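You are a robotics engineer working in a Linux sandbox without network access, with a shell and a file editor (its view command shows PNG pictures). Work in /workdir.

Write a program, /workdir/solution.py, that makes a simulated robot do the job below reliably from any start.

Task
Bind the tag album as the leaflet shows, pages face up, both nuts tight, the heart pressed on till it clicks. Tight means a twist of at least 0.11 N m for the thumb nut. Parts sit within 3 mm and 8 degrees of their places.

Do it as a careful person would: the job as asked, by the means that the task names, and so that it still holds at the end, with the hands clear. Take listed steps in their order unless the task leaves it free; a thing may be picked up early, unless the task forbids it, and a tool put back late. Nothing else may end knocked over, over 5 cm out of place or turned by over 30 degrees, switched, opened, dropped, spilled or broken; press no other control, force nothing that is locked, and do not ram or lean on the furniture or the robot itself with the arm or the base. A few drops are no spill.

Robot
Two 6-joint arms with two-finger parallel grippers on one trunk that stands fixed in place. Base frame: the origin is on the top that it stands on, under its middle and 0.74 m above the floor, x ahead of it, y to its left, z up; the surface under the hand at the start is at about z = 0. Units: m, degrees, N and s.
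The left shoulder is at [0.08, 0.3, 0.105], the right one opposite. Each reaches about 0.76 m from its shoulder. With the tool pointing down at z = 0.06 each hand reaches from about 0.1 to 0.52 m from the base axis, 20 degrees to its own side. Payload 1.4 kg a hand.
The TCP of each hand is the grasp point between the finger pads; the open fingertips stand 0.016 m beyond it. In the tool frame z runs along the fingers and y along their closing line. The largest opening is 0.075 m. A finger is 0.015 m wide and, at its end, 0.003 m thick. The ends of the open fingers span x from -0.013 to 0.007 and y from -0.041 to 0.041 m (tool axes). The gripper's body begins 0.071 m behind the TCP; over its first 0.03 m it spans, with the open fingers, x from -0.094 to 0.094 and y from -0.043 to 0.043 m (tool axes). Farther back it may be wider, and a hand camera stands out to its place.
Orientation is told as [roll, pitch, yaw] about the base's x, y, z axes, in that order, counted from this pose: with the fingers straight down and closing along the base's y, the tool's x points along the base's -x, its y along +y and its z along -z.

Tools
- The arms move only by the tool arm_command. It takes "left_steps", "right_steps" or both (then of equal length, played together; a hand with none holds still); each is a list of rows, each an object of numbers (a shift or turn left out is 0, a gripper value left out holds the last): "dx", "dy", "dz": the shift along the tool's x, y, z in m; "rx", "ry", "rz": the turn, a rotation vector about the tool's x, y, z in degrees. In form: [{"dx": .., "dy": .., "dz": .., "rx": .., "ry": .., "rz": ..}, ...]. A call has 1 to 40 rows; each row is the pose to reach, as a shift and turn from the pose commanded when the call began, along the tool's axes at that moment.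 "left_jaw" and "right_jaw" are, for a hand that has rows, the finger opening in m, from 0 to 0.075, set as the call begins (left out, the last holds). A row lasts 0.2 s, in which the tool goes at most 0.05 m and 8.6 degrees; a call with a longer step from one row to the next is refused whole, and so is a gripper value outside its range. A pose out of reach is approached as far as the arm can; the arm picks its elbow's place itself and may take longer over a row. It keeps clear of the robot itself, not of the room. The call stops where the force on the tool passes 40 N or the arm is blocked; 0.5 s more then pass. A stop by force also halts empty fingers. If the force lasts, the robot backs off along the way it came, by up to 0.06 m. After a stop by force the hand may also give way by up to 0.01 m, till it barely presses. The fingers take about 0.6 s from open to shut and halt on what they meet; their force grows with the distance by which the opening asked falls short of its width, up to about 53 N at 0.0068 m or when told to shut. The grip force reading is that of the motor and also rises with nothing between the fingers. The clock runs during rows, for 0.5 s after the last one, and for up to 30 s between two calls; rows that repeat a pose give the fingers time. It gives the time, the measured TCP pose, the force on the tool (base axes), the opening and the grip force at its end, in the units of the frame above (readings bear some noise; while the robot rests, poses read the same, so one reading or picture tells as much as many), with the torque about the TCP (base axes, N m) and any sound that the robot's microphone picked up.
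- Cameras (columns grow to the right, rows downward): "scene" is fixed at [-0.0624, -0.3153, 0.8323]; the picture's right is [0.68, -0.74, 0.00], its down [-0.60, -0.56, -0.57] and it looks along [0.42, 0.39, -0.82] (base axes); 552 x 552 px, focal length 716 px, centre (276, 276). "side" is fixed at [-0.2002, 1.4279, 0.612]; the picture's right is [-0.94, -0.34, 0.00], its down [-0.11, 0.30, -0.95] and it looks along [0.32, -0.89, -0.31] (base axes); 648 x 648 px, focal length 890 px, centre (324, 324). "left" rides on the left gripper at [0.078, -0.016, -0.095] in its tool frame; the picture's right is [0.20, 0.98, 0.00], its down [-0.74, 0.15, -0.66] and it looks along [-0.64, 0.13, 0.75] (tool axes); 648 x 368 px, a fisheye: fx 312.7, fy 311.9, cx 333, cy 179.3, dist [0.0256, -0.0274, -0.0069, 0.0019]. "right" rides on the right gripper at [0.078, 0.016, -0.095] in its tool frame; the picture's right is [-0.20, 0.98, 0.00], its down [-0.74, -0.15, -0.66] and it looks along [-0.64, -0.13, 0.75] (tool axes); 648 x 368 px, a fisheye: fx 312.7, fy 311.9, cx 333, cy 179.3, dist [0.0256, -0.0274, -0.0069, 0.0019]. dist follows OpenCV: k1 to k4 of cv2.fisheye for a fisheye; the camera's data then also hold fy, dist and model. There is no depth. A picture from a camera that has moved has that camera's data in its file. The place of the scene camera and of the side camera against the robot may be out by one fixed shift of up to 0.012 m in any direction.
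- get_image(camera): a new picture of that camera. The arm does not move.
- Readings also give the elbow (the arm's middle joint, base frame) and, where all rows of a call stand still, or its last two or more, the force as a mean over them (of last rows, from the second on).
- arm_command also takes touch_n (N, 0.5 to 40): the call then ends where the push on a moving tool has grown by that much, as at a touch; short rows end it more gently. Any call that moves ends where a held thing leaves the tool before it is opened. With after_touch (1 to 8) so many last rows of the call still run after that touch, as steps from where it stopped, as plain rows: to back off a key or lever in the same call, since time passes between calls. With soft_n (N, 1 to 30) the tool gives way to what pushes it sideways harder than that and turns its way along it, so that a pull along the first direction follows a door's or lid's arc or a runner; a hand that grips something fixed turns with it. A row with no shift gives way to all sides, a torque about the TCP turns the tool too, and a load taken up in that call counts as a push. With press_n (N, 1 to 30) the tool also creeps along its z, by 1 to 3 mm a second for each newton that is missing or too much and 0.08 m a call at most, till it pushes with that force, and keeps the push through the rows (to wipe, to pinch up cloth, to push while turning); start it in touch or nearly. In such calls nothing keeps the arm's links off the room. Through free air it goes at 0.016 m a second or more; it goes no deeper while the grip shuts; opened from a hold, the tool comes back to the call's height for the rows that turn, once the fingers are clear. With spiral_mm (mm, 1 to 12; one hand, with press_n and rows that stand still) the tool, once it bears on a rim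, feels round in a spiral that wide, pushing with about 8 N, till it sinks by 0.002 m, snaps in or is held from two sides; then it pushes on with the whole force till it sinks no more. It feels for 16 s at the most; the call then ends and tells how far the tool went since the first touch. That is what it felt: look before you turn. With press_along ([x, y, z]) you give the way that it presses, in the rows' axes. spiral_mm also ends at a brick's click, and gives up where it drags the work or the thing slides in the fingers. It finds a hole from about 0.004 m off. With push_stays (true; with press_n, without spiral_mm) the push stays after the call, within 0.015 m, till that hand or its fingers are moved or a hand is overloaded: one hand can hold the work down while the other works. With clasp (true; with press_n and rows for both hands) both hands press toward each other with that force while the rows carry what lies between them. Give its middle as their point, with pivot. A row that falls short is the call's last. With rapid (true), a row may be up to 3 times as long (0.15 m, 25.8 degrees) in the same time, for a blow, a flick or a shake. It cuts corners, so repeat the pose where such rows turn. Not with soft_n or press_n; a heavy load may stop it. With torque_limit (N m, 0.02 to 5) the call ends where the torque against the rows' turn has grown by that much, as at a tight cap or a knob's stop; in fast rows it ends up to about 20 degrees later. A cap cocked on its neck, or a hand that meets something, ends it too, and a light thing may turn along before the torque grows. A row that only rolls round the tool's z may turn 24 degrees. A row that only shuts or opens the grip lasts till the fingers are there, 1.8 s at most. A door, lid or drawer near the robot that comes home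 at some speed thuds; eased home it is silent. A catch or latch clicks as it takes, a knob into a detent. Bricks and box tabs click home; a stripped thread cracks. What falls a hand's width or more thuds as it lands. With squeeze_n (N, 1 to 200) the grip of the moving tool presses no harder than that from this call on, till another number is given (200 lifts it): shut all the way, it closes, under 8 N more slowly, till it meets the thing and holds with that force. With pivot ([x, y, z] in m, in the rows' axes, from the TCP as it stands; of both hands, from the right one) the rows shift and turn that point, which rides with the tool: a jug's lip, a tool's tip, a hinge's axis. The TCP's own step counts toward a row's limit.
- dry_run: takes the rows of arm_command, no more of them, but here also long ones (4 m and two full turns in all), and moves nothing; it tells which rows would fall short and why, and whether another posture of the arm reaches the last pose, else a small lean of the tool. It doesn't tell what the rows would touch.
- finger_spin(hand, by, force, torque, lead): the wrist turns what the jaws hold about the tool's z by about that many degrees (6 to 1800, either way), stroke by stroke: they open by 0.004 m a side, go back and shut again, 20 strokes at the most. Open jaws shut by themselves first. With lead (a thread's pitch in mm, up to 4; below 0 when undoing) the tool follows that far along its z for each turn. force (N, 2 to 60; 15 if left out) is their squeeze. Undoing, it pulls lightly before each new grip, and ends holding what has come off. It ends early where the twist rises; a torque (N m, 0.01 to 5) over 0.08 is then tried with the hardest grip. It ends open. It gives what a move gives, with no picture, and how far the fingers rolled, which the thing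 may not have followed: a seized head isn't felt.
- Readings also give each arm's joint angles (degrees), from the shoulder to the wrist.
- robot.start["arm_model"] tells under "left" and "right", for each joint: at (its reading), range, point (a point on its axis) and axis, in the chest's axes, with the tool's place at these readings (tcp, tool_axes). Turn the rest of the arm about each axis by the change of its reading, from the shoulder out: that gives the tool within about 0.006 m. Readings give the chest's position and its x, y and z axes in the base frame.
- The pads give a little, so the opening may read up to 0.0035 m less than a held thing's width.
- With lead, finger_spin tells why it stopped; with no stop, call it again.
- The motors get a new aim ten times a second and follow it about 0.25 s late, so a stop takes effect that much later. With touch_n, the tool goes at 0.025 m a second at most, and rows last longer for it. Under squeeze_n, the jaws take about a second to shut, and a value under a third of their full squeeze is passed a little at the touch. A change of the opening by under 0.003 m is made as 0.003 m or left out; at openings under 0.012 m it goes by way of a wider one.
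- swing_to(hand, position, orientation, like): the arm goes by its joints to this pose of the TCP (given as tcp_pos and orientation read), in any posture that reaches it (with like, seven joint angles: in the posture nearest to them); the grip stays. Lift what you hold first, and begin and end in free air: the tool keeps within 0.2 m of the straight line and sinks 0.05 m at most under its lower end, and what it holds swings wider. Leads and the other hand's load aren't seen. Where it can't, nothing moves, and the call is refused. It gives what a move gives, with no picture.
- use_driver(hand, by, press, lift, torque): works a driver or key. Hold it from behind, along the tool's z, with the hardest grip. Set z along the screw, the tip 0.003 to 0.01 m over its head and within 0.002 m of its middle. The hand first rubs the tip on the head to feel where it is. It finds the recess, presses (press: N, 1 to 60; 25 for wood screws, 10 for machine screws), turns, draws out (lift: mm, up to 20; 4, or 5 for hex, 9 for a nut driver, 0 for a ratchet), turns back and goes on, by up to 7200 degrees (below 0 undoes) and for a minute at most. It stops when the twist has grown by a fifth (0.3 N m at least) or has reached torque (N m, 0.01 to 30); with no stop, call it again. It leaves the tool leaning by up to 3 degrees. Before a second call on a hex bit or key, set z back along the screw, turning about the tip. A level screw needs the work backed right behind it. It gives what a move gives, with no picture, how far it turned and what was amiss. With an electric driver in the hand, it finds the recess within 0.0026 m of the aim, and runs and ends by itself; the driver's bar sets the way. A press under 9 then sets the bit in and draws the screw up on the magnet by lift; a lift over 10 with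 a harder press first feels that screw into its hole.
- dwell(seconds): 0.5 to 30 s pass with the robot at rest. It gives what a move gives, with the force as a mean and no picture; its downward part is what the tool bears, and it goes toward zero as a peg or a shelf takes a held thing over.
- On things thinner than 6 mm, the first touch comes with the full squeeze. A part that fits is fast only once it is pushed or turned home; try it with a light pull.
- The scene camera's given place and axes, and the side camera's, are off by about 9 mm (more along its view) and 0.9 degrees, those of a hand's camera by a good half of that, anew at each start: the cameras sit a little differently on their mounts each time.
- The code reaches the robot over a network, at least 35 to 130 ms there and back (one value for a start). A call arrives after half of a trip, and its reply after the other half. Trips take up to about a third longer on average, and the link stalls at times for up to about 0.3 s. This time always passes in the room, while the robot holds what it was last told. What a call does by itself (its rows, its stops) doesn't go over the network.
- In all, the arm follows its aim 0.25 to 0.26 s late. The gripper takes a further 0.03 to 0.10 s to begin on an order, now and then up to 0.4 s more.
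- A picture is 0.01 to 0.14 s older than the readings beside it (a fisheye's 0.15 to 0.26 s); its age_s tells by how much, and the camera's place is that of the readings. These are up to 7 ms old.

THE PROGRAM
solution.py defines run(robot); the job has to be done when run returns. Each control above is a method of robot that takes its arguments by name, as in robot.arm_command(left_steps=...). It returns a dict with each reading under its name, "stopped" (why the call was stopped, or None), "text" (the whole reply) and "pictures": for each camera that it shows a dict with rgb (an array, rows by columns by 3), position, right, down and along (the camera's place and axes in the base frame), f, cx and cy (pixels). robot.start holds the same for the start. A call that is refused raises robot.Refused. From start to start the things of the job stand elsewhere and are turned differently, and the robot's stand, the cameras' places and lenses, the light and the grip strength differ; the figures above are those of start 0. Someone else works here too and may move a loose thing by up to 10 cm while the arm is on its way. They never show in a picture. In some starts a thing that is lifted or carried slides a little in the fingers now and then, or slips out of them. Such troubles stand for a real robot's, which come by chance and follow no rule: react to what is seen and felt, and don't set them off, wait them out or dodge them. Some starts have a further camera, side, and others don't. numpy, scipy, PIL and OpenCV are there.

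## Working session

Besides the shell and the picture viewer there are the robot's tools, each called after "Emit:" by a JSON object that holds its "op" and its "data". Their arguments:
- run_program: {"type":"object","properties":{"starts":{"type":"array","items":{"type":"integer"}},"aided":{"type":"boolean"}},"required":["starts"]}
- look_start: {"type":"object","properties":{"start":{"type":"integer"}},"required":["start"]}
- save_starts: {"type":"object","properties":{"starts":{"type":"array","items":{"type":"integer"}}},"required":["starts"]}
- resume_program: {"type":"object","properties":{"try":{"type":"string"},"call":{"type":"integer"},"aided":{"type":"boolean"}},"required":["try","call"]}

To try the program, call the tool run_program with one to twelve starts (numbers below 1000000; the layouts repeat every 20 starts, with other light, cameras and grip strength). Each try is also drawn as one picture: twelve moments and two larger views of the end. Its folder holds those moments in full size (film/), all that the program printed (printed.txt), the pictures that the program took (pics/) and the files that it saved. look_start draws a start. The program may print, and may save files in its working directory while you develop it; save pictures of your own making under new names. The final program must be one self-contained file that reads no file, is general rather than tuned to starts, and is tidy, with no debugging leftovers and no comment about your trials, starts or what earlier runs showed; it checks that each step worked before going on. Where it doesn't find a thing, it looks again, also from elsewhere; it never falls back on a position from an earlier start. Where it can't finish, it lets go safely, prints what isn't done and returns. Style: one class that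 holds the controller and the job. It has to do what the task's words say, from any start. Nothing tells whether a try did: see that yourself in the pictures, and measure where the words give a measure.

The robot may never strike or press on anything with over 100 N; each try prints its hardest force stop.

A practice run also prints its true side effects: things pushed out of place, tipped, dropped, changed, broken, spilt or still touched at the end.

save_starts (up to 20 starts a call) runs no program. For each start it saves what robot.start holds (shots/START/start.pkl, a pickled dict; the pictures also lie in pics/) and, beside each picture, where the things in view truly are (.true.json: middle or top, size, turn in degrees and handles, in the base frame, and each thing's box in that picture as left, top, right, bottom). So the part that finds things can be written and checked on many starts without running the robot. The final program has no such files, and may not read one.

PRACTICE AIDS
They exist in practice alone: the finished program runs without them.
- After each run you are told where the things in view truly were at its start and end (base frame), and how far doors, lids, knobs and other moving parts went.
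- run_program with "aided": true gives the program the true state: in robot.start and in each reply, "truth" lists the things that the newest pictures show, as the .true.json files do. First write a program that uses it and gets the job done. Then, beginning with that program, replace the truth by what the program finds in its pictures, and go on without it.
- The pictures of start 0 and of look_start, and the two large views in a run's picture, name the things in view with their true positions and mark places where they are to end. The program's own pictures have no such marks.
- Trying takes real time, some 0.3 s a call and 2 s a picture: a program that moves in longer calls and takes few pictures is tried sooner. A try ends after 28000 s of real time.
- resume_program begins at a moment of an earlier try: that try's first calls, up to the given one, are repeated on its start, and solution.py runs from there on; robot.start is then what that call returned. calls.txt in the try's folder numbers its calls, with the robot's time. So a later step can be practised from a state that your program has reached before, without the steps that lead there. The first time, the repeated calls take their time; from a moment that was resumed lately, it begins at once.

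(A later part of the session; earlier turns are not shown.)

View /workdir/v/a.png

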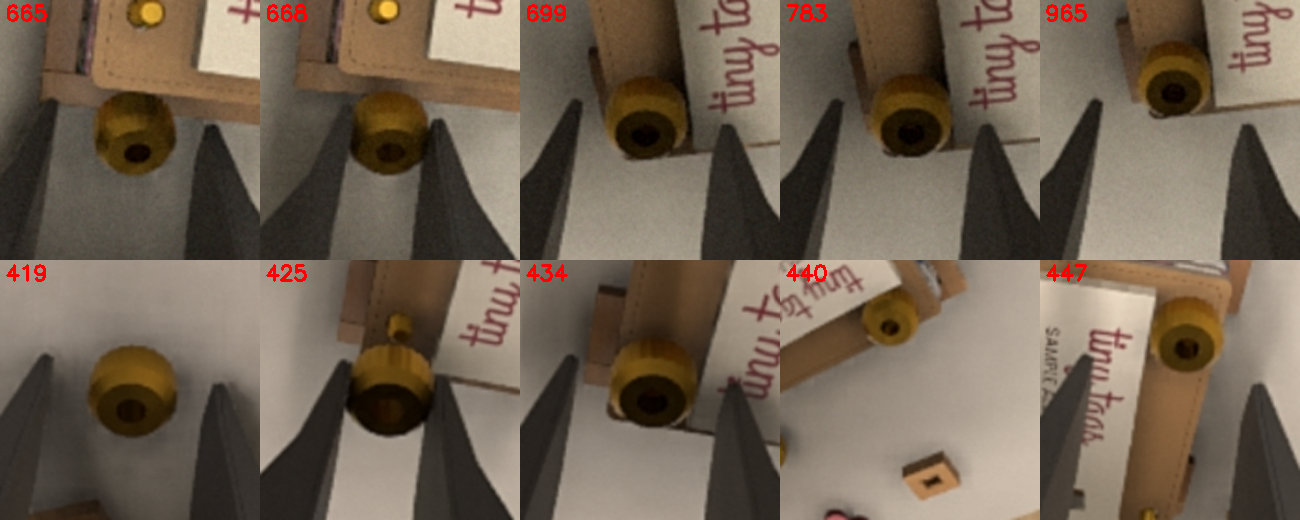

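```bash
cd /workdir; ls; wc -l src/*.py; cat mk.sh; cat ed.py
```

```text
__pycache__
al.py
ba.py
ba2.py
ba3.py
cal.pkl
dbg.py
devlib.py
e1.py
e10.py
e11.py
e12.py
e13.py
e2.py
e3.py
e4.py
e5.py
e6.py
e7.py
e8.py
e9.py
e_.py
ed.py
evs.py
ex1.py
ex10.py
ex11.py
ex12.py
ex13.py
ex14.py
ex15.py
ex16.py
ex17.py
ex18.py
ex19.py
ex2.py
ex3.py
ex4.py
ex5.py
ex6.py
ex7.py
ex8.py
ex9.py
fing.pkl
fing2.pkl
g.json
kin.py
lf.py
lib.py
lw.py
mk.sh
mkset.py
mont.py
mv.py
nutlog.py
ov.py
pics
q.py
raw.py
rp.py
rs.py
rs2.py
runs
sb.py
sb2.py
set.pkl
sh.py
shots
show.py
show2.py
slides.py
solution.py
src
src_v1
src_v2
src_v3
src_v4
src_v5
src_v6
src_v7
st.sh
st2.sh
start0
t1.py
t10.py
t11.py
t12.py
t2.py
t3.py
t4.py
t5.py
t6.py
t7.py
t8.py
t9.py
tk.py
ts.py
u1.py
u10.py
u11.py
u12.py
u2.py
u3.py
u4.py
u5.py
u6.py
u7.py
u8.py
u9.py
v
v1.py
v2.py
v3.py
v4.py
v5.py
v6.py
vis0.py
w1.py
w10.py
w11.py
w12.py
w13.py
w14.py
w15.py
w16.py
w2.py
w3.py
w4.py
w4o.py
w5.py
w6.py
w7.py
w8.py
w9.py
   72 src/a_geometry.py
  136 src/b_kit.py
  431 src/c_vision.py
   73 src/d_arm.py
 1062 src/e_job.py
    4 src/f_run.py
 1778 total
#!/bin/bash
# mk.sh [extra]: builds solution.py
cd /workdir
if [ -z "$1" ]; then cat src/[a-z]_*.py > solution.py; else cat src/[a-z]_*.py dbg.py "$@" > solution.py; fi
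python -m py_compile solution.py && wc -l solution.py
def sub(a,b,f='/workdir/src/e_job.py'):
    s=open(f).read(); assert s.count(a)==1,(s.count(a),a); open(f,'w').write(s.replace(a,b))
def method(name,text,f='/workdir/src/e_job.py'):
    import re
    s=open(f).read(); m=re.search(r'^    def %s\(.*?(?=^    def |^    # ----|^    @static|^\S|\Z)'%name,s,re.S|re.M); assert m,name
    open(f,'w').write(s[:m.start()]+(text.strip('\n')+'\n\n' if text.strip() else '')+s[m.end():])
def func(name,text,f):
    import re
    s=open(f).read(); m=re.search(r'^def %s\(.*?(?=^def |^# ---|^class |^[A-Z_]+ = |\Z)'%name,s,re.S|re.M); assert m,name
    open(f,'w').write(s[:m.start()]+(text.strip('\n')+'\n\n\n' if text.strip() else '')+s[m.end():])
```

```bash
cd /workdir; cat src/a_geometry.py src/b_kit.py
```

```text
"""Binds the tag album.

Lengths are in mm. Poses are 4 x 4 matrices in the kit board's frame, whose
origin is the middle of its top, unless a name says otherwise. Every picture of
a hand camera is matched with a drawn model of the kit. That tells where the
hand truly is, where the parts lie and how a held part sits in the fingers.
"""
from itertools import groupby, islice, product
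from types import SimpleNamespace as Record

import cv2
import numpy as np
from numpy.linalg import inv, norm
from scipy.optimize import linprog
from scipy.spatial.transform import Rotation

# ------------------------------------------------------------------ geometry

DOWN = np.diag([-1., 1., -1., 1.])  # the tool with its fingers straight down


def twist(step):
    """The pose that has this shift and rotation vector."""
    pose = np.eye(4)
    pose[:3, :3] = cv2.Rodrigues(np.array(step[3:], float))[0]
    pose[:3, 3] = step[:3]
    return pose


def untwist(pose):
    return np.r_[pose[:3, 3], Rotation.from_matrix(pose[:3, :3]).as_rotvec()]


def frame(x=0., y=0., z=0., yaw=0., pitch=0., roll=0.):
    pose = np.eye(4)
    pose[:3, :3] = Rotation.from_euler('ZYX', [yaw, pitch, roll], degrees=True).as_matrix()
    pose[:3, 3] = x, y, z
    return pose


def apply(pose, points):
    return np.asarray(points) @ pose[:3, :3].T + pose[:3, 3]


def nudge(pose, step):
    """The pose shifted and turned about its own origin, along the outer axes."""
    moved = twist(step) @ pose
    moved[:3, 3] = pose[:3, 3] + step[:3]
    return moved


def gap(pose, goal):
    """The step that nudges the pose to the goal."""
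    return np.r_[goal[:3, 3] - pose[:3, 3], untwist(goal @ inv(pose))[3:]]


def raised(pose, height):
    return frame(z=height) @ pose


def heading(pose):
    return np.degrees(np.arctan2(pose[1, 0], pose[0, 0]))


def tilt(pose):
    return np.degrees(np.arccos(np.clip(abs(pose[2, 2]), 0, 1)))


def sigma(shift, rise, lean, turn):
    """Uncertainty of a pose: sideways and up in mm, in tilt and in heading in degrees."""
    return np.r_[shift, shift, rise, np.radians([lean, lean, turn])]


# ------------------------------------------------------------------- the kit

GREY, DESK, WOOD, KRAFT = (175, 177, 173), (190, 165, 120), (180, 140, 100), (165, 128, 88)
CREAM, WHITE, DARK, BRASS = (228, 228, 218), (222, 225, 228), (45, 42, 42), (150, 112, 28)
ROSE, NAVY, LEAF, RED = (165, 65, 95), (58, 72, 122), (70, 128, 92), (165, 50, 65)
PAGES = dict(  # colour and tags, in the leaflet's order
    green=((80, 148, 102), (('heart', ROSE), ('disc', NAVY), ('card', LEAF))),
    blue=((75, 118, 185), (('heart', LEAF), ('disc', ROSE), ('card', NAVY))),
    pink=((232, 165, 188), (('card', NAVY), ('heart', LEAF), ('disc', ROSE))))
NEST = frame(-35)
SEAT = 8.  # height of the rails and bars on which the flat parts wait
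STRIP_SEATS = [frame(-65, -115 - 46 * k, SEAT, 90) for k in range(4)]
SHEET_SEATS = [frame(x, y, SEAT) for x, y in ((5, 200), (-95, 200), (100, 200), (95, -195))]
SHEET, STRIP, COVER_LABEL = 3., 4., 5.8  # thicknesses
POSTS = np.array([[19., 40., 0.], [19., -40., 0.]])
POST_TOP = 37.2
LEDGE = 30.  # where the thread ends on the posts; holes that are off centre catch there
STACK_TOP = 30.5  # where the nuts bear on the front cover
SLOT = (-8.5, -30.9)
NUT_HEIGHT, COLLAR = 12., 7.5  # and the radius of its foot
HEART_HEIGHT, PEG = 9., 5.
HEART_REST = frame(z=5.3, pitch=26)  # a loose heart leans on its peg and its lobes


def line(start, end, count):
    return np.linspace(start, end, count, endpoint=False)


def arc(x, y, radius, start, end, count):
    angle = np.radians(line(start, end, count))
    return np.c_[x + radius * np.cos(angle), y + radius * np.sin(angle)]


def lift(outline, z):
    return np.c_[outline, np.full(len(outline), z)]


def put(outline, x, y, yaw=0):
    return apply(frame(x, y, 0, yaw), lift(outline, 0))[:, :2]


def disc(radius, count=16):
    return arc(0, 0, radius, 0, 360, count)


def box(length, width, corner=0, step=3.2):
    sides = []
    for k, (a, b) in enumerate([(length / 2, width / 2), (width / 2, length / 2)] * 2):
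        side = line((a, corner - b), (a, b - corner), max(2, round(2 * (b - corner) / step)))
        if corner:
            side = np.vstack([side, arc(a - corner, b - corner, corner, 0, 90, 3)])
        sides.append(put(side, 0, 0, 90 * k))
    return np.vstack(sides)


def heart(x, y, radius, tip):
    """Two round lobes at (x, +-y), and their tangents to a tip on the -x side."""
    start = -np.degrees(np.arcsin(y / radius))
    end = 360 + np.degrees(np.arctan2(-y, -tip - x) - np.arccos(radius / np.hypot(x + tip, y)))
    half = np.vstack([arc(x, y, radius, start, end, 11), np.linspace(arc(x, y, radius, end, end, 1)[0], (-tip, 0), 8)])
    return np.vstack([half, half[-2:0:-1] * [1, -1]])


def prism(outline, low, high, colour, marks=(), weight=.7, shade=.62, shiny=False):
    """An upright prism with flat marks on its top. The weight says how far its edges are trusted."""
    return Record(outline=outline, low=low, high=high, colour=np.array(colour, float),
                  marks=marks, weight=weight, shade=shade, shiny=shiny)


def corners(shape):
    return np.vstack([lift(block.outline, z) for block in shape for z in (block.low, block.high)])


def laid(shape, pose):
    """This pose shifted so that the shape touches the ground, with its middle over the origin."""
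    points = apply(pose, corners(shape))
    return frame(*-(points.min(0) + points.max(0))[:2] / 2, -points[:, 2].min()) @ pose


def holes(x):
    return [(put(disc(3.5), x, y), DARK) for y in POSTS[:, 1]]


def sheet_shape(colour, label_height, marks, pierced=True):
    return [prism(box(56, 112, 3), 0, SHEET, colour, holes(POSTS[0, 0]) if pierced else (), .5),
            prism(put(box(33, 100), -8.5, 0), SHEET, SHEET + label_height, CREAM, marks)]


def tag_marks(tags):
    outlines = dict(disc=disc(13.55, 28), card=box(24.1, 28.15, 5.8), heart=heart(5, 7.27, 7.53, 12.6))
    return [(put(outlines[kind], -8.45, y, yaw), colour)
            for (kind, colour), y, yaw in zip(tags, (32, 0, -32), (-6, 1, 8))]


def board_shape():
    return [prism(box(300, 560, step=8), -11, 0, GREY, weight=.5)]


def fittings_shape():
    rails = [put(box(7.8, 170), x, -184) for x in (-33, -97)]
    bars = [put(box(39.3, 10), seat[0, 3] - 2, seat[1, 3] + y) for seat, y in product(SHEET_SEATS, (24, -24))]
    socket = prism(put(box(20.5, 24), 90, 0), 0, 8.4, WOOD, [(put(box(6.2, 9.6), 90, 0), DARK)], .5)
    return [prism(outline, 0, SEAT, WOOD, weight=.5) for outline in rails + bars] + [socket]


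def nest_shape():
    ends = [put(box(73.1, 7.8), 0, y) for y in (60.55, -60.55)]
    sides = [put(box(7.8, 22.5), x, y) for x, y in product((32.65, -32.65), (45.4, -45.4))]
    return [prism(wall, 0, 5.8, WOOD, weight=.5) for wall in ends + sides]


def posts_shape():
    """In short lengths, so that the parts on them are drawn in between."""
    levels = np.linspace(SHEET, POST_TOP - 1.8, 12)
    lengths = [(2.92, low, high) for low, high in zip(levels, levels[1:])] + [(2.35, POST_TOP - .5, POST_TOP - .2)]
    return [prism(put(disc(radius, 20), x, y), low, high, BRASS, shade=.9)
            for (x, y, _), (radius, low, high) in product(POSTS, lengths)]


def strip_shape():
    return [prism(box(16.15, 112, 3), 0, STRIP, WHITE, holes(0))]


def nut_shape():
    """A collar, the knurled wheel, and its flat top."""
    face, bore = np.multiply(BRASS, .8), [(disc(3.07), DARK)]
    return [prism(disc(COLLAR, 28), 0, .6, face, bore, 1.2, 1.25, True),
            prism(disc(10.05, 28), 3, NUT_HEIGHT - .6, BRASS, weight=1, shade=.95, shiny=True),
            prism(disc(9.05, 28), NUT_HEIGHT - .6, NUT_HEIGHT, face, bore, 1.2, 1.25, True)]


def heart_shape():
    return [prism(box(4, 7), -PEG, 0, np.multiply(RED, .6), weight=0),
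            prism(heart(4.9, 6.94, 7.23, 12), 0, HEART_HEIGHT, RED, weight=1, shiny=True)]
```

```bash
cd /workdir; cat src/c_vision.py
```

```text
# -------------------------------------------------------------------- vision

HIDDEN = 1  # face number of what the robot covers in a picture
CAMERA_SIGMA = sigma(12, 12, 3, 3)
GAMMA = 2.

# Three ridges of a finger at eight depths: x, and y outward from the pad.
FINGER_DEPTHS = np.array([16, 14, 6, -4, -12, -30, -48, -58.])
FINGER_RIDGES = np.array([
    [[5.5, 5.8, 5.5, 5.3, 5.7, 5.5, 5.2, 4.3], [2.1, 2.8, 4.5, 6.3, 7.6, 15.4, 23.2, 25.7]],
    [[4.6, 3.8, 3.9, 4.1, 4.9, 6.7, 8, 9], [0, 0, 0, .2, .9, 2, 3.6, 4]],
    [[-1.4, -6.9, -14.1, -23.3, -31, -45.4, -52.4, -56], [0, 0, 0, .4, 1, 1.7, 1, 0]]])


def fingers(opening):
    """Points in the tool's frame, indexed by finger, ridge and depth."""
    return np.array([[np.c_[x, side * (opening / 2 + y), FINGER_DEPTHS] for x, y in FINGER_RIDGES]
                     for side in (-1, 1)])


def make_view(picture):
    """A picture with its colours balanced, its lens, and its camera's pose as read (base frame)."""
    image = picture['rgb'].astype(np.float32)
    soft = cv2.GaussianBlur(image, (0, 0), 2)
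    light = soft.mean(2)
    colourful = np.ptp(soft, axis=2) / (light + 1)
    bright = light >= np.median(light)
    neutral = bright & (colourful <= np.median(colourful[bright]))
    image *= (GREY / np.maximum(np.median(soft[neutral], 0), 1)).astype(np.float32)

    soft = cv2.GaussianBlur(image, (0, 0), 1.2)
    dark = ((soft.max(2) < 85) & (np.ptp(soft, axis=2) < np.minimum(28, 6 + .4 * soft.max(2)))).astype(np.uint8)
    dark = cv2.morphologyEx(dark, cv2.MORPH_CLOSE, np.ones((5, 5)))
    dark = cv2.morphologyEx(dark, cv2.MORPH_OPEN, np.ones((3, 3)))
    _, labels, stats, _ = cv2.connectedComponentsWithStats(dark)
    dark = (stats[labels, cv2.CC_STAT_AREA] > 1500) & (labels > 0)

    pose = np.eye(4)
    pose[:3, :3] = Rotation.from_matrix(np.c_[picture['right'], picture['down'], picture['along']]).as_matrix()
    pose[:3, 3] = np.array(picture['position']) * 1000
    return Record(image=cv2.GaussianBlur(image, (0, 0), .7), size=light.shape, dark=dark, pose=pose,
                  focal=np.array([picture['f'], picture.get('fy', picture['f'])]),
                  centre=np.array([picture['cx'], picture['cy']]), fisheye=picture.get('dist'))


def overhead(x, y, length, width, step):
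    """A view from far above on a patch of the board, with step mm to a pixel."""
    size = (int(width / step) | 1, int(length / step) | 1)
    return Record(size=size, hidden=np.zeros(size, bool), focal=np.full(2, 1e6 / step), fisheye=None,
                  centre=np.array(size[::-1]) // 2, pose=frame(x, y, 1e6, roll=180))


def bulge(view, angle):
    square = np.minimum(angle, 1.3) ** 2
    return 1 + square * np.polyval(view.fisheye[::-1], square)


def project(view, points):
    """Pixels of points given in the camera's frame."""
    if view.fisheye is None:
        scale = 1 / np.maximum(points[:, 2], 10)
    else:
        radius = np.hypot(points[:, 0], points[:, 1]) + 1e-9
        angle = np.arctan2(radius, points[:, 2])
        scale = angle * bulge(view, angle) / radius
    return view.centre + view.focal * points[:, :2] * scale[:, None]


def ground(view, pixels, height):
    """Where the rays of these pixels meet a level plane."""
    flat = (pixels - view.centre) / view.focal
    depth = np.ones(len(flat))
    if view.fisheye is not None:
        angle = radius = norm(flat, axis=1) + 1e-9
        for _ in range(8):
            angle = radius / bulge(view, angle)
        depth = radius / np.tan(angle)
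    rays = np.c_[flat, depth] @ view.pose[:3, :3].T
    return view.pose[:3, 3] + rays * ((height - view.pose[2, 3]) / rays[:, 2:])


def fill(canvas, pixels, value):
    corners = np.round(np.clip(pixels, -4000, 4000) * 16).astype(np.int32)
    cv2.fillPoly(canvas, [corners], int(value), cv2.LINE_8, 4)


def draw(view, things, traced=(), shift=np.eye(4)):
    """Draws the things, lowest first, as a map of numbered faces.

    The traced things are drawn shifted, and their edges are listed as rows:
    the place before the shift, the direction, the face and a weight.
    """
    faces = np.zeros(view.size, np.int32)
    colours, owners, heights, shiny, edges = [DESK, DARK], [None, None], [-11, 0], [True, False], [np.zeros((0, 8))]
    blocks = []
    for thing in things:
        trace = any(thing is other for other in traced)
        seen = inv(view.pose) @ (shift @ thing.pose if trace else thing.pose)
        eye = inv(seen)[:3, 3]
        for block in thing.shape:
            near, far, side = (block.high, block.low, 1) if eye[2] > 0 else (block.low, block.high, -1)
            blocks.append((thing.pose[2, 3] + side * near, thing, trace, seen, eye, block, near, far))
    for _, thing, trace, seen, eye, block, near, far in sorted(blocks, key=lambda entry: entry[0]):
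        top, foot = lift(block.outline, near), lift(block.outline, far)

        def paint(pixels, colour):
            fill(faces, pixels, len(colours))
            colours.append(colour)
            owners.append(thing)
            shiny.append(block.shiny)
            heights.append(apply(thing.pose, [top, foot])[..., 2].max())
            return len(colours) - 1

        def note(start, end, face, weight):
            if trace:
                edges.append(np.c_[apply(thing.pose, (start + end) / 2), (end - start) @ thing.pose[:3, :3].T,
                                   np.full(len(start), face), np.ones(len(start)) * weight])

        top_pixels, foot_pixels = project(view, apply(seen, top)), project(view, apply(seen, foot))
        after = np.roll(np.arange(len(top)), -1)
        facing = np.cross(eye - top, top[after] - top)[:, 2] > 0
        for first in np.flatnonzero(facing & ~np.roll(facing, 1)):
            run = (first + np.arange(np.argmin(np.roll(facing, -first)) + 1)) % len(top)
            side = paint(np.vstack([top_pixels[run], foot_pixels[run[::-1]]]), block.colour * block.shade)
            note(foot[run[:-1]], foot[run[1:]], side, .3 * block.weight)
            note(foot[run[[0]]], top[run[[0]]], side, block.weight)
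            note(foot[run[[-1]]], top[run[[-1]]], side, block.weight)
        note(top, top[after], paint(top_pixels, block.colour), block.weight * np.where(facing, .6, 1))
        for outline, colour in block.marks:
            mark = lift(outline, near)
            note(mark, np.roll(mark, -1, 0), paint(project(view, apply(seen, mark)), colour), 1)
    faces[view.hidden] = HIDDEN
    return Record(faces=faces, colours=np.array(colours, float), owners=owners,
                  heights=np.array(heights), shiny=np.array(shiny), edges=np.vstack(edges))


def pick(table, pixels, outside):
    column, row = np.round(pixels).astype(int).T
    inside = (column >= 2) & (column < table.shape[1] - 2) & (row >= 2) & (row < table.shape[0] - 2)
    return np.where(inside, table[row * inside, column * inside], outside)


def normals(view, points, directions):
    """Unit normals, in the picture, of short edges in the camera's frame, and the edges' lengths."""
    span = project(view, points + directions / 2) - project(view, points - directions / 2)
    length = norm(span, axis=1) + 1e-9
    return span[:, ::-1] * [1, -1] / length[:, None], length


def seek_edges(image, pixels, normal, change, reach):
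    """Seeks each expected change of colour along its normal. Gives the pixels and their certainty.

    Where gloss or shadow upsets the brightness, the change of tint alone may tell the edge.
    """
    steps = np.arange(-reach - 1, reach + 1.01, .5)
    profile = 0
    for aside in (-1.2, 0, 1.2):
        start = pixels + aside * normal[:, ::-1] * [-1, 1]
        where = (start[:, None] + steps[:, None] * normal[:, None]).astype(np.float32)
        profile += cv2.remap(image, where, None, cv2.INTER_CUBIC, borderMode=cv2.BORDER_REPLICATE) / 3
    if reach <= 3:  # blur spreads light, not grey values: bright things would seem too large
        level = profile.mean(1, keepdims=True) + 10
        profile = level * (np.maximum(profile + 10, 0) / level) ** GAMMA / GAMMA
    steps, each, found = steps[2:-2], np.arange(len(pixels)), []
    tint = change - change.mean(1, keepdims=True)
    for sought, noise, trust in ((change, 4, 1), (.4 * tint, 1.2, .85 * (norm(tint, axis=1) > 50))):
        size = norm(sought, axis=1) + 1e-9
        slope = np.einsum('nsc,nc->ns', profile[:, 2:] - profile[:, :-2], sought / size[:, None])
        middle = slope[:, 1:-1]
        peaks = (middle >= slope[:, 2:]) & (middle > slope[:, :-2])
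        score = peaks * np.minimum(middle, .3 * size[:, None]) * np.exp(-.75 * (steps / reach) ** 2)
        best = score.argmax(1)
        before, peak, after = (slope[each, best + k] for k in range(3))
        offset = steps[best] + np.clip(.25 * (before - after) / np.minimum(before - 2 * peak + after, -1e-6), -1, 1)
        clear = np.clip((peak / noise - 1) / 5, 0, 1) * np.clip(peak / (.15 * size), 0, 1)
        found.append((offset, trust * (score.max(1) > 0) * clear))
    offset, certainty = np.where(found[0][1] >= found[1][1], *found)
    return pixels + offset[:, None] * normal, certainty


def solve(view, seen, points, pixels, normal, weight, spread, scale, step, rounds=4):
    """The step of the points' frame, seen from the camera, that brings them onto their edges."""
    for _ in range(rounds):
        moved = apply(twist(step), points)
        before = apply(seen, moved)
        shown = project(view, before)
        miss = ((shown - pixels) * normal).sum(1)
        pull = np.stack([((project(view, before + .01 * axis) - shown) * normal).sum(1) * 100
                         for axis in seen[:3, :3].T], 1)
        slope = np.c_[pull, np.cross(moved - step[:3], pull)]
        trust = weight ** 2 / (1 + (miss / scale) ** 2) / scale ** 2
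        change = -np.linalg.solve(slope.T @ (slope * trust[:, None]) + np.diag(spread ** -2),
                                  slope.T @ (trust * miss) + step / spread ** 2)
        step = untwist(nudge(twist(step), change))
    return step, miss


def fit(view, things, traced, pivot, spread, reaches):
    """Shifts the traced things, as one, onto their edges in the picture.

    Gives the shift and, for each of them, how much of its edges agrees and how much is visible.
    """
    step = np.zeros(6)
    for reach in reaches:
        shift = pivot @ twist(step) @ inv(pivot)
        drawing = draw(view, things, traced, shift)
        points, directions, face, weight = np.split(drawing.edges, [3, 6, 7], 1)
        seen = inv(view.pose) @ shift
        pixels = project(view, apply(seen, points))
        normal, length = normals(view, apply(seen, points), directions @ seen[:3, :3].T)
        far_a, a, b, far_b = (pick(drawing.faces, pixels + k * normal, HIDDEN) for k in (-2.8, -1.6, 1.6, 2.8))
        change = drawing.colours[b] - drawing.colours[a]
        weight = weight[:, 0] * np.sqrt(np.minimum(length / 4, 1)) * np.where((a == far_a) & (b == far_b), 1, .4)
        use = ((a == face[:, 0]) != (b == face[:, 0])) & (norm(change, axis=1) > 25) & (weight > 0)
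        use &= (np.c_[far_a, a, b, far_b] != HIDDEN).all(1)
        if use.sum() < 6:
            return np.eye(4), np.zeros(len(traced)), np.zeros(len(traced))
        found, certainty = seek_edges(view.image, pixels[use], normal[use], change[use], reach)
        step, miss = solve(view, inv(view.pose) @ pivot, apply(inv(pivot), points[use]), found, normal[use],
                           weight[use] * certainty, spread, reach / 4, step)
    owned = np.array([[drawing.owners[int(number)] is thing for number in face[use, 0]] for thing in traced])
    agree = weight[use] * certainty * (abs(miss) < 1)
    mirrored = drawing.shiny[a[use]] & drawing.shiny[b[use]]  # brass may match its own reflections or the desk
    return pivot @ twist(step) @ inv(pivot), owned @ agree, owned @ np.where(mirrored, agree, weight[use])


def hues(colours):
    return colours / (colours.sum(-1, keepdims=True) + 20)


def hue_misses(seen, meant, glare):
    """How far hues lie from those meant, with these paled more and more by glare."""
    return [norm(seen - meant - pale * (.32 - meant), axis=-1) for pale in np.linspace(0, glare, 4)]


def looks_like(view, others, part):
    """Whether the picture's colours, brightness and glare aside, are those of a part, not of what is behind it."""
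    front, behind = draw(view, others + [part]), draw(view, others)
    mine = np.array([owner is part for owner in front.owners])[front.faces]
    if not mine.any():
        return False
    seen = hues(view.image[mine])
    meant, rival = (hues(drawing.colours[drawing.faces[mine]]) for drawing in (front, behind))
    miss = np.median(hue_misses(seen, meant, part.glare), axis=1).min()
    return miss < min(.15, np.median(norm(seen - rival, axis=1)) + .02)


def stains(view, others, part, count=2):
    """The middle pixels of the largest patches on the kit that have a part's colour, not the other things'."""
    drawing, seen = draw(view, others), hues(view.image)
    miss = np.min(hue_misses(seen, hues(part.shape[-1].colour), part.glare / 2), 0)
    stray = (miss < .1) & (norm(seen - hues(drawing.colours)[drawing.faces], axis=2) > miss + .05)
    stray = cv2.morphologyEx((stray & (drawing.faces > HIDDEN)).astype(np.uint8), cv2.MORPH_OPEN, np.ones((5, 5)))
    _, _, stats, middles = cv2.connectedComponentsWithStats(stray)
    return middles[1:][np.argsort(-stats[1:, cv2.CC_STAT_AREA])[:count]]


def lacks_holes(view, things, part):
    """Whether the picture is not dark where a part's holes should show."""
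    drawing, light = draw(view, things), view.image.mean(2)
    mine = np.array([owner is part for owner in drawing.owners])
    hole, whole = (light[faces[drawing.faces]] for faces in (mine & (drawing.colours == DARK).all(1), mine))
    return len(hole) > 0 and np.percentile(hole, 30) > .8 * np.median(whole)


def is_near(view, part):
    """Whether a part is near enough to the camera for its details to show."""
    return norm(gap(view.pose, part.pose)[:3]) < 165


def is_even(view, pose, radius):
    """Whether a round face, near where this pose has it, is of one shade out to this radius."""
    light, steps = np.log(view.image.mean(2) + 3), []
    for x, y in product((-1, 0, 1), repeat=2):
        rings = (apply(inv(view.pose) @ pose, lift(put(disc(r, 32), x, y), 0)) for r in (.68 * radius, radius))
        inner, outer = (pick(light, project(view, ring), 0) for ring in rings)
        steps.append(np.percentile(abs(outer - inner), 75))
    return min(steps) < .25


def doubles(view, things, part):
    """Whether, in a picture, a part would mostly cover one of these things that is of its own kind."""
    drawing = draw(view, things)
    kin = np.array([owner is not None and owner.shape is part.shape for owner in drawing.owners])
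    mine = draw(view, [part]).faces > HIDDEN
    return kin[drawing.faces][mine].sum() > .4 * mine.sum()


def contrasts(image, blur):
    """Brightness and two colour differences, for matching patches."""
    red, green, blue = cv2.split(cv2.GaussianBlur(image.astype(np.float32), (0, 0), blur))
    return np.dstack([(red + green + blue) / 3, red - green, red - blue])


def fit_patches(view, things, reach=40, half=15):
    """A rough shift of all things onto the picture, from matching patches of their drawing."""
    drawing = draw(view, things)
    expected = contrasts(drawing.colours[drawing.faces], 1.3)
    image = np.pad(contrasts(view.image, 1), ((reach, reach), (reach, reach), (0, 0)), mode='edge')
    free = cv2.erode((~view.hidden).astype(np.uint8), np.ones((2 * half + 5,) * 2), borderValue=0)
    corners = free * sum(cv2.cornerMinEigenVal(layer, 2 * half - 7) for layer in cv2.split(expected))
    pairs = []
    while len(pairs) < 50 and corners.max() > 5:
        _, _, _, (x, y) = cv2.minMaxLoc(corners)
        cv2.circle(corners, (x, y), 18, 0, -1)
        scores = cv2.matchTemplate(image[y - half:y + half + 2 * reach + 1, x - half:x + half + 2 * reach + 1],
                                   expected[y - half:y + half + 1, x - half:x + half + 1], cv2.TM_CCOEFF_NORMED)
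        _, score, _, (u, v) = cv2.minMaxLoc(scores)
        if score > .55:
            pairs.append((x, y, x + u - reach, y + v - reach))
    if len(pairs) < 4:
        return np.eye(4)
    drawn, found = np.split(np.array(pairs, float), 2, 1)
    points = apply(inv(view.pose), ground(view, drawn, SEAT + 2))

    def match(chosen, weight, scale, step):
        twice = np.repeat(chosen, 2)
        return solve(view, np.eye(4), points[twice], found[twice], np.tile(np.eye(2), (len(chosen), 1)),
                     np.full(len(twice), weight), CAMERA_SIGMA, scale, step)[0]

    def support(step):
        return (1 / (16 + norm(project(view, apply(twist(step), points)) - found, axis=1) ** 2)).sum()

    random = np.random.default_rng(0)
    guesses = [match(random.choice(len(points), 3, replace=False), 30., 60, np.zeros(6)) for _ in range(30)]
    return view.pose @ twist(match(np.arange(len(points)), 1., 2.5, max(guesses, key=support))) @ inv(view.pose)


def grain(image):
    """The directions of a picture's edges, whichever side is the brighter, and nearly regardless of contrast."""
    soft = cv2.GaussianBlur(image.astype(np.float32), (0, 0), .6)
    across, down = (cv2.Scharr(soft, -1, *order) / 32 for order in ((1, 0), (0, 1)))
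    field = np.dstack([(across ** 2 - down ** 2).sum(2), 2 * (across * down).sum(2)])
    return field / ((across ** 2 + down ** 2).sum(2, keepdims=True) + 50)


def flatten(view, area, height):
    """The pixels of a picture that show an overhead area at this height."""
    grid = np.indices(area.size)[::-1].reshape(2, -1).T
    return project(view, apply(inv(view.pose), ground(area, grid, height)))


def spot(view, shape, rest, headings, others, area, by_edges=False, count=4):
    """The likeliest poses of a shape that lies, like rest, anywhere in an overhead area.

    It is sought by its colours where the other things leave the picture free, or by edges that are none of theirs.
    """
    pixels = flatten(view, area, rest[2, 3] + shape[-1].high - 2)
    faces = draw(view, others).faces.astype(np.uint16)
    covered = cv2.dilate(faces, np.ones((5, 5))) != cv2.erode(faces, np.ones((5, 5))) if by_edges else faces > 0
    covered = cv2.dilate((covered | view.hidden).astype(np.uint8), np.ones((3, 3)))
    free = pick(covered, pixels, 1).reshape(area.size) == 0
    if not free.any():
        return []
    image = cv2.remap(view.image, pixels.astype(np.float32).reshape(*area.size, 2), None, cv2.INTER_LINEAR)
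    if by_edges:
        image = cv2.GaussianBlur(grain(image) * free[..., None], (0, 0), 1)
    else:
        image[~free] = np.median(image[free], 0)
        image = contrasts(image, 1)
        image += np.random.default_rng(0).normal(0, 6, image.shape).astype(np.float32)  # blank places match nothing
    best, turned = np.full(area.size, -1, np.float32), np.zeros(area.size)
    for yaw in headings:
        pose = frame(yaw=yaw) @ rest
        extent = 2 * abs(apply(pose, corners(shape))).max(0) + 14
        drawing = draw(overhead(0, 0, *extent[:2], 1e6 / area.focal[0]), [Record(shape=shape, pose=pose)])
        drawing.colours[0] = GREY
        pattern = drawing.colours[drawing.faces]
        pattern = cv2.GaussianBlur(grain(pattern), (0, 0), 1) if by_edges else contrasts(pattern, 1)
        margin = [(side // 2, side // 2) for side in pattern.shape]
        padded = np.pad(image, margin[:2] + [(0, 0)], mode='constant' if by_edges else 'edge')
        if by_edges:
            score = 2 * cv2.matchTemplate(padded, pattern, cv2.TM_CCORR) / (pattern ** 2).sum()
        else:
            score = cv2.matchTemplate(padded, pattern, cv2.TM_CCOEFF_NORMED)
        turned[score > best] = yaw
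        best = np.maximum(best, score)
    poses = []
    while len(poses) < count and best.max() > .3:
        _, _, _, (u, v) = cv2.minMaxLoc(best)
        cv2.circle(best, (u, v), 8, -1, -1)
        poses.append(frame(*ground(area, np.array([[u, v]]), 0)[0, :2], 0, turned[v, u]) @ rest)
    return poses


def draw_fingers(view, ridges):
    """A map of what the fingers cover, from their ridges in the camera's frame."""
    shadow = np.zeros(view.size, np.uint8)
    for finger, k in product(ridges, range(len(FINGER_DEPTHS) - 1)):
        hull = cv2.convexHull(project(view, finger[:, k:k + 2].reshape(-1, 3)).astype(np.float32))
        fill(shadow, hull[:, 0], 1)
    return shadow


def hide_hand(view, mount, opening):
    """Marks as hidden the fingers, and whatever is dark below their roots or at the rim of the lens."""
    ridges = apply(inv(mount), fingers(opening))
    row, column = np.indices(view.size)
    body = row > project(view, ridges[:, 0, -2])[:, 1].min()
    rim = np.hypot(column - view.centre[0], row - view.centre[1]) > view.focal[0]
    view.hidden = cv2.dilate(draw_fingers(view, ridges) | (view.dark & (body | rim)), np.ones((7, 7))) > 0


def fit_fingers(view, mount, opening):
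    """The camera's true pose on the tool, from the fingers' outline, and the share that agrees."""
    ridges = apply(inv(mount), fingers(opening))
    shares = np.linspace(.1, .9, 5)[:, None, None, None, None]
    along = np.diff(ridges, axis=2)
    tips = np.roll(ridges[:, :, :1], 1, 1) - ridges[:, :, :1]
    points = np.vstack([(ridges[:, :, :-1] + shares * along).reshape(-1, 3),
                        (ridges[:, :, :1] + shares[1::2] * tips).reshape(-1, 3)])
    directions = np.vstack([along.reshape(-1, 3)] * 5 + [tips.reshape(-1, 3)] * 2) / 5
    outline = cv2.GaussianBlur(np.where(view.dark, 40, 170).astype(np.float32), (0, 0), 1.5)
    step, share = np.zeros(6), 0.
    for reach in (28, 20, 12, 6, 4, 2.5, 2):
        seen = twist(step)
        shadow = draw_fingers(view, apply(seen, ridges))
        pixels = project(view, apply(seen, points))
        normal, length = normals(view, apply(seen, points), directions @ seen[:3, :3].T)
        a, b = (pick(shadow, pixels + k * normal, 0) for k in (-1.3, 1.3))
        normal[b > a] *= -1
        use = (a != b) & (pixels[:, 1] < .8 * view.size[0])
        image = np.dstack([outline] * 3) if reach > 6 else view.image
        found, certainty = seek_edges(image, pixels[use], normal[use], np.full((use.sum(), 3), 130.), reach)
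        step, miss = solve(view, np.eye(4), points[use], found, normal[use],
                           certainty * np.sqrt(np.minimum(length[use] / 16, .25)),
                           sigma(3, 7, .35, .35), reach / 4, step)
        share = np.mean(certainty * (abs(miss) < 1))
    return mount @ inv(twist(step)), share
```

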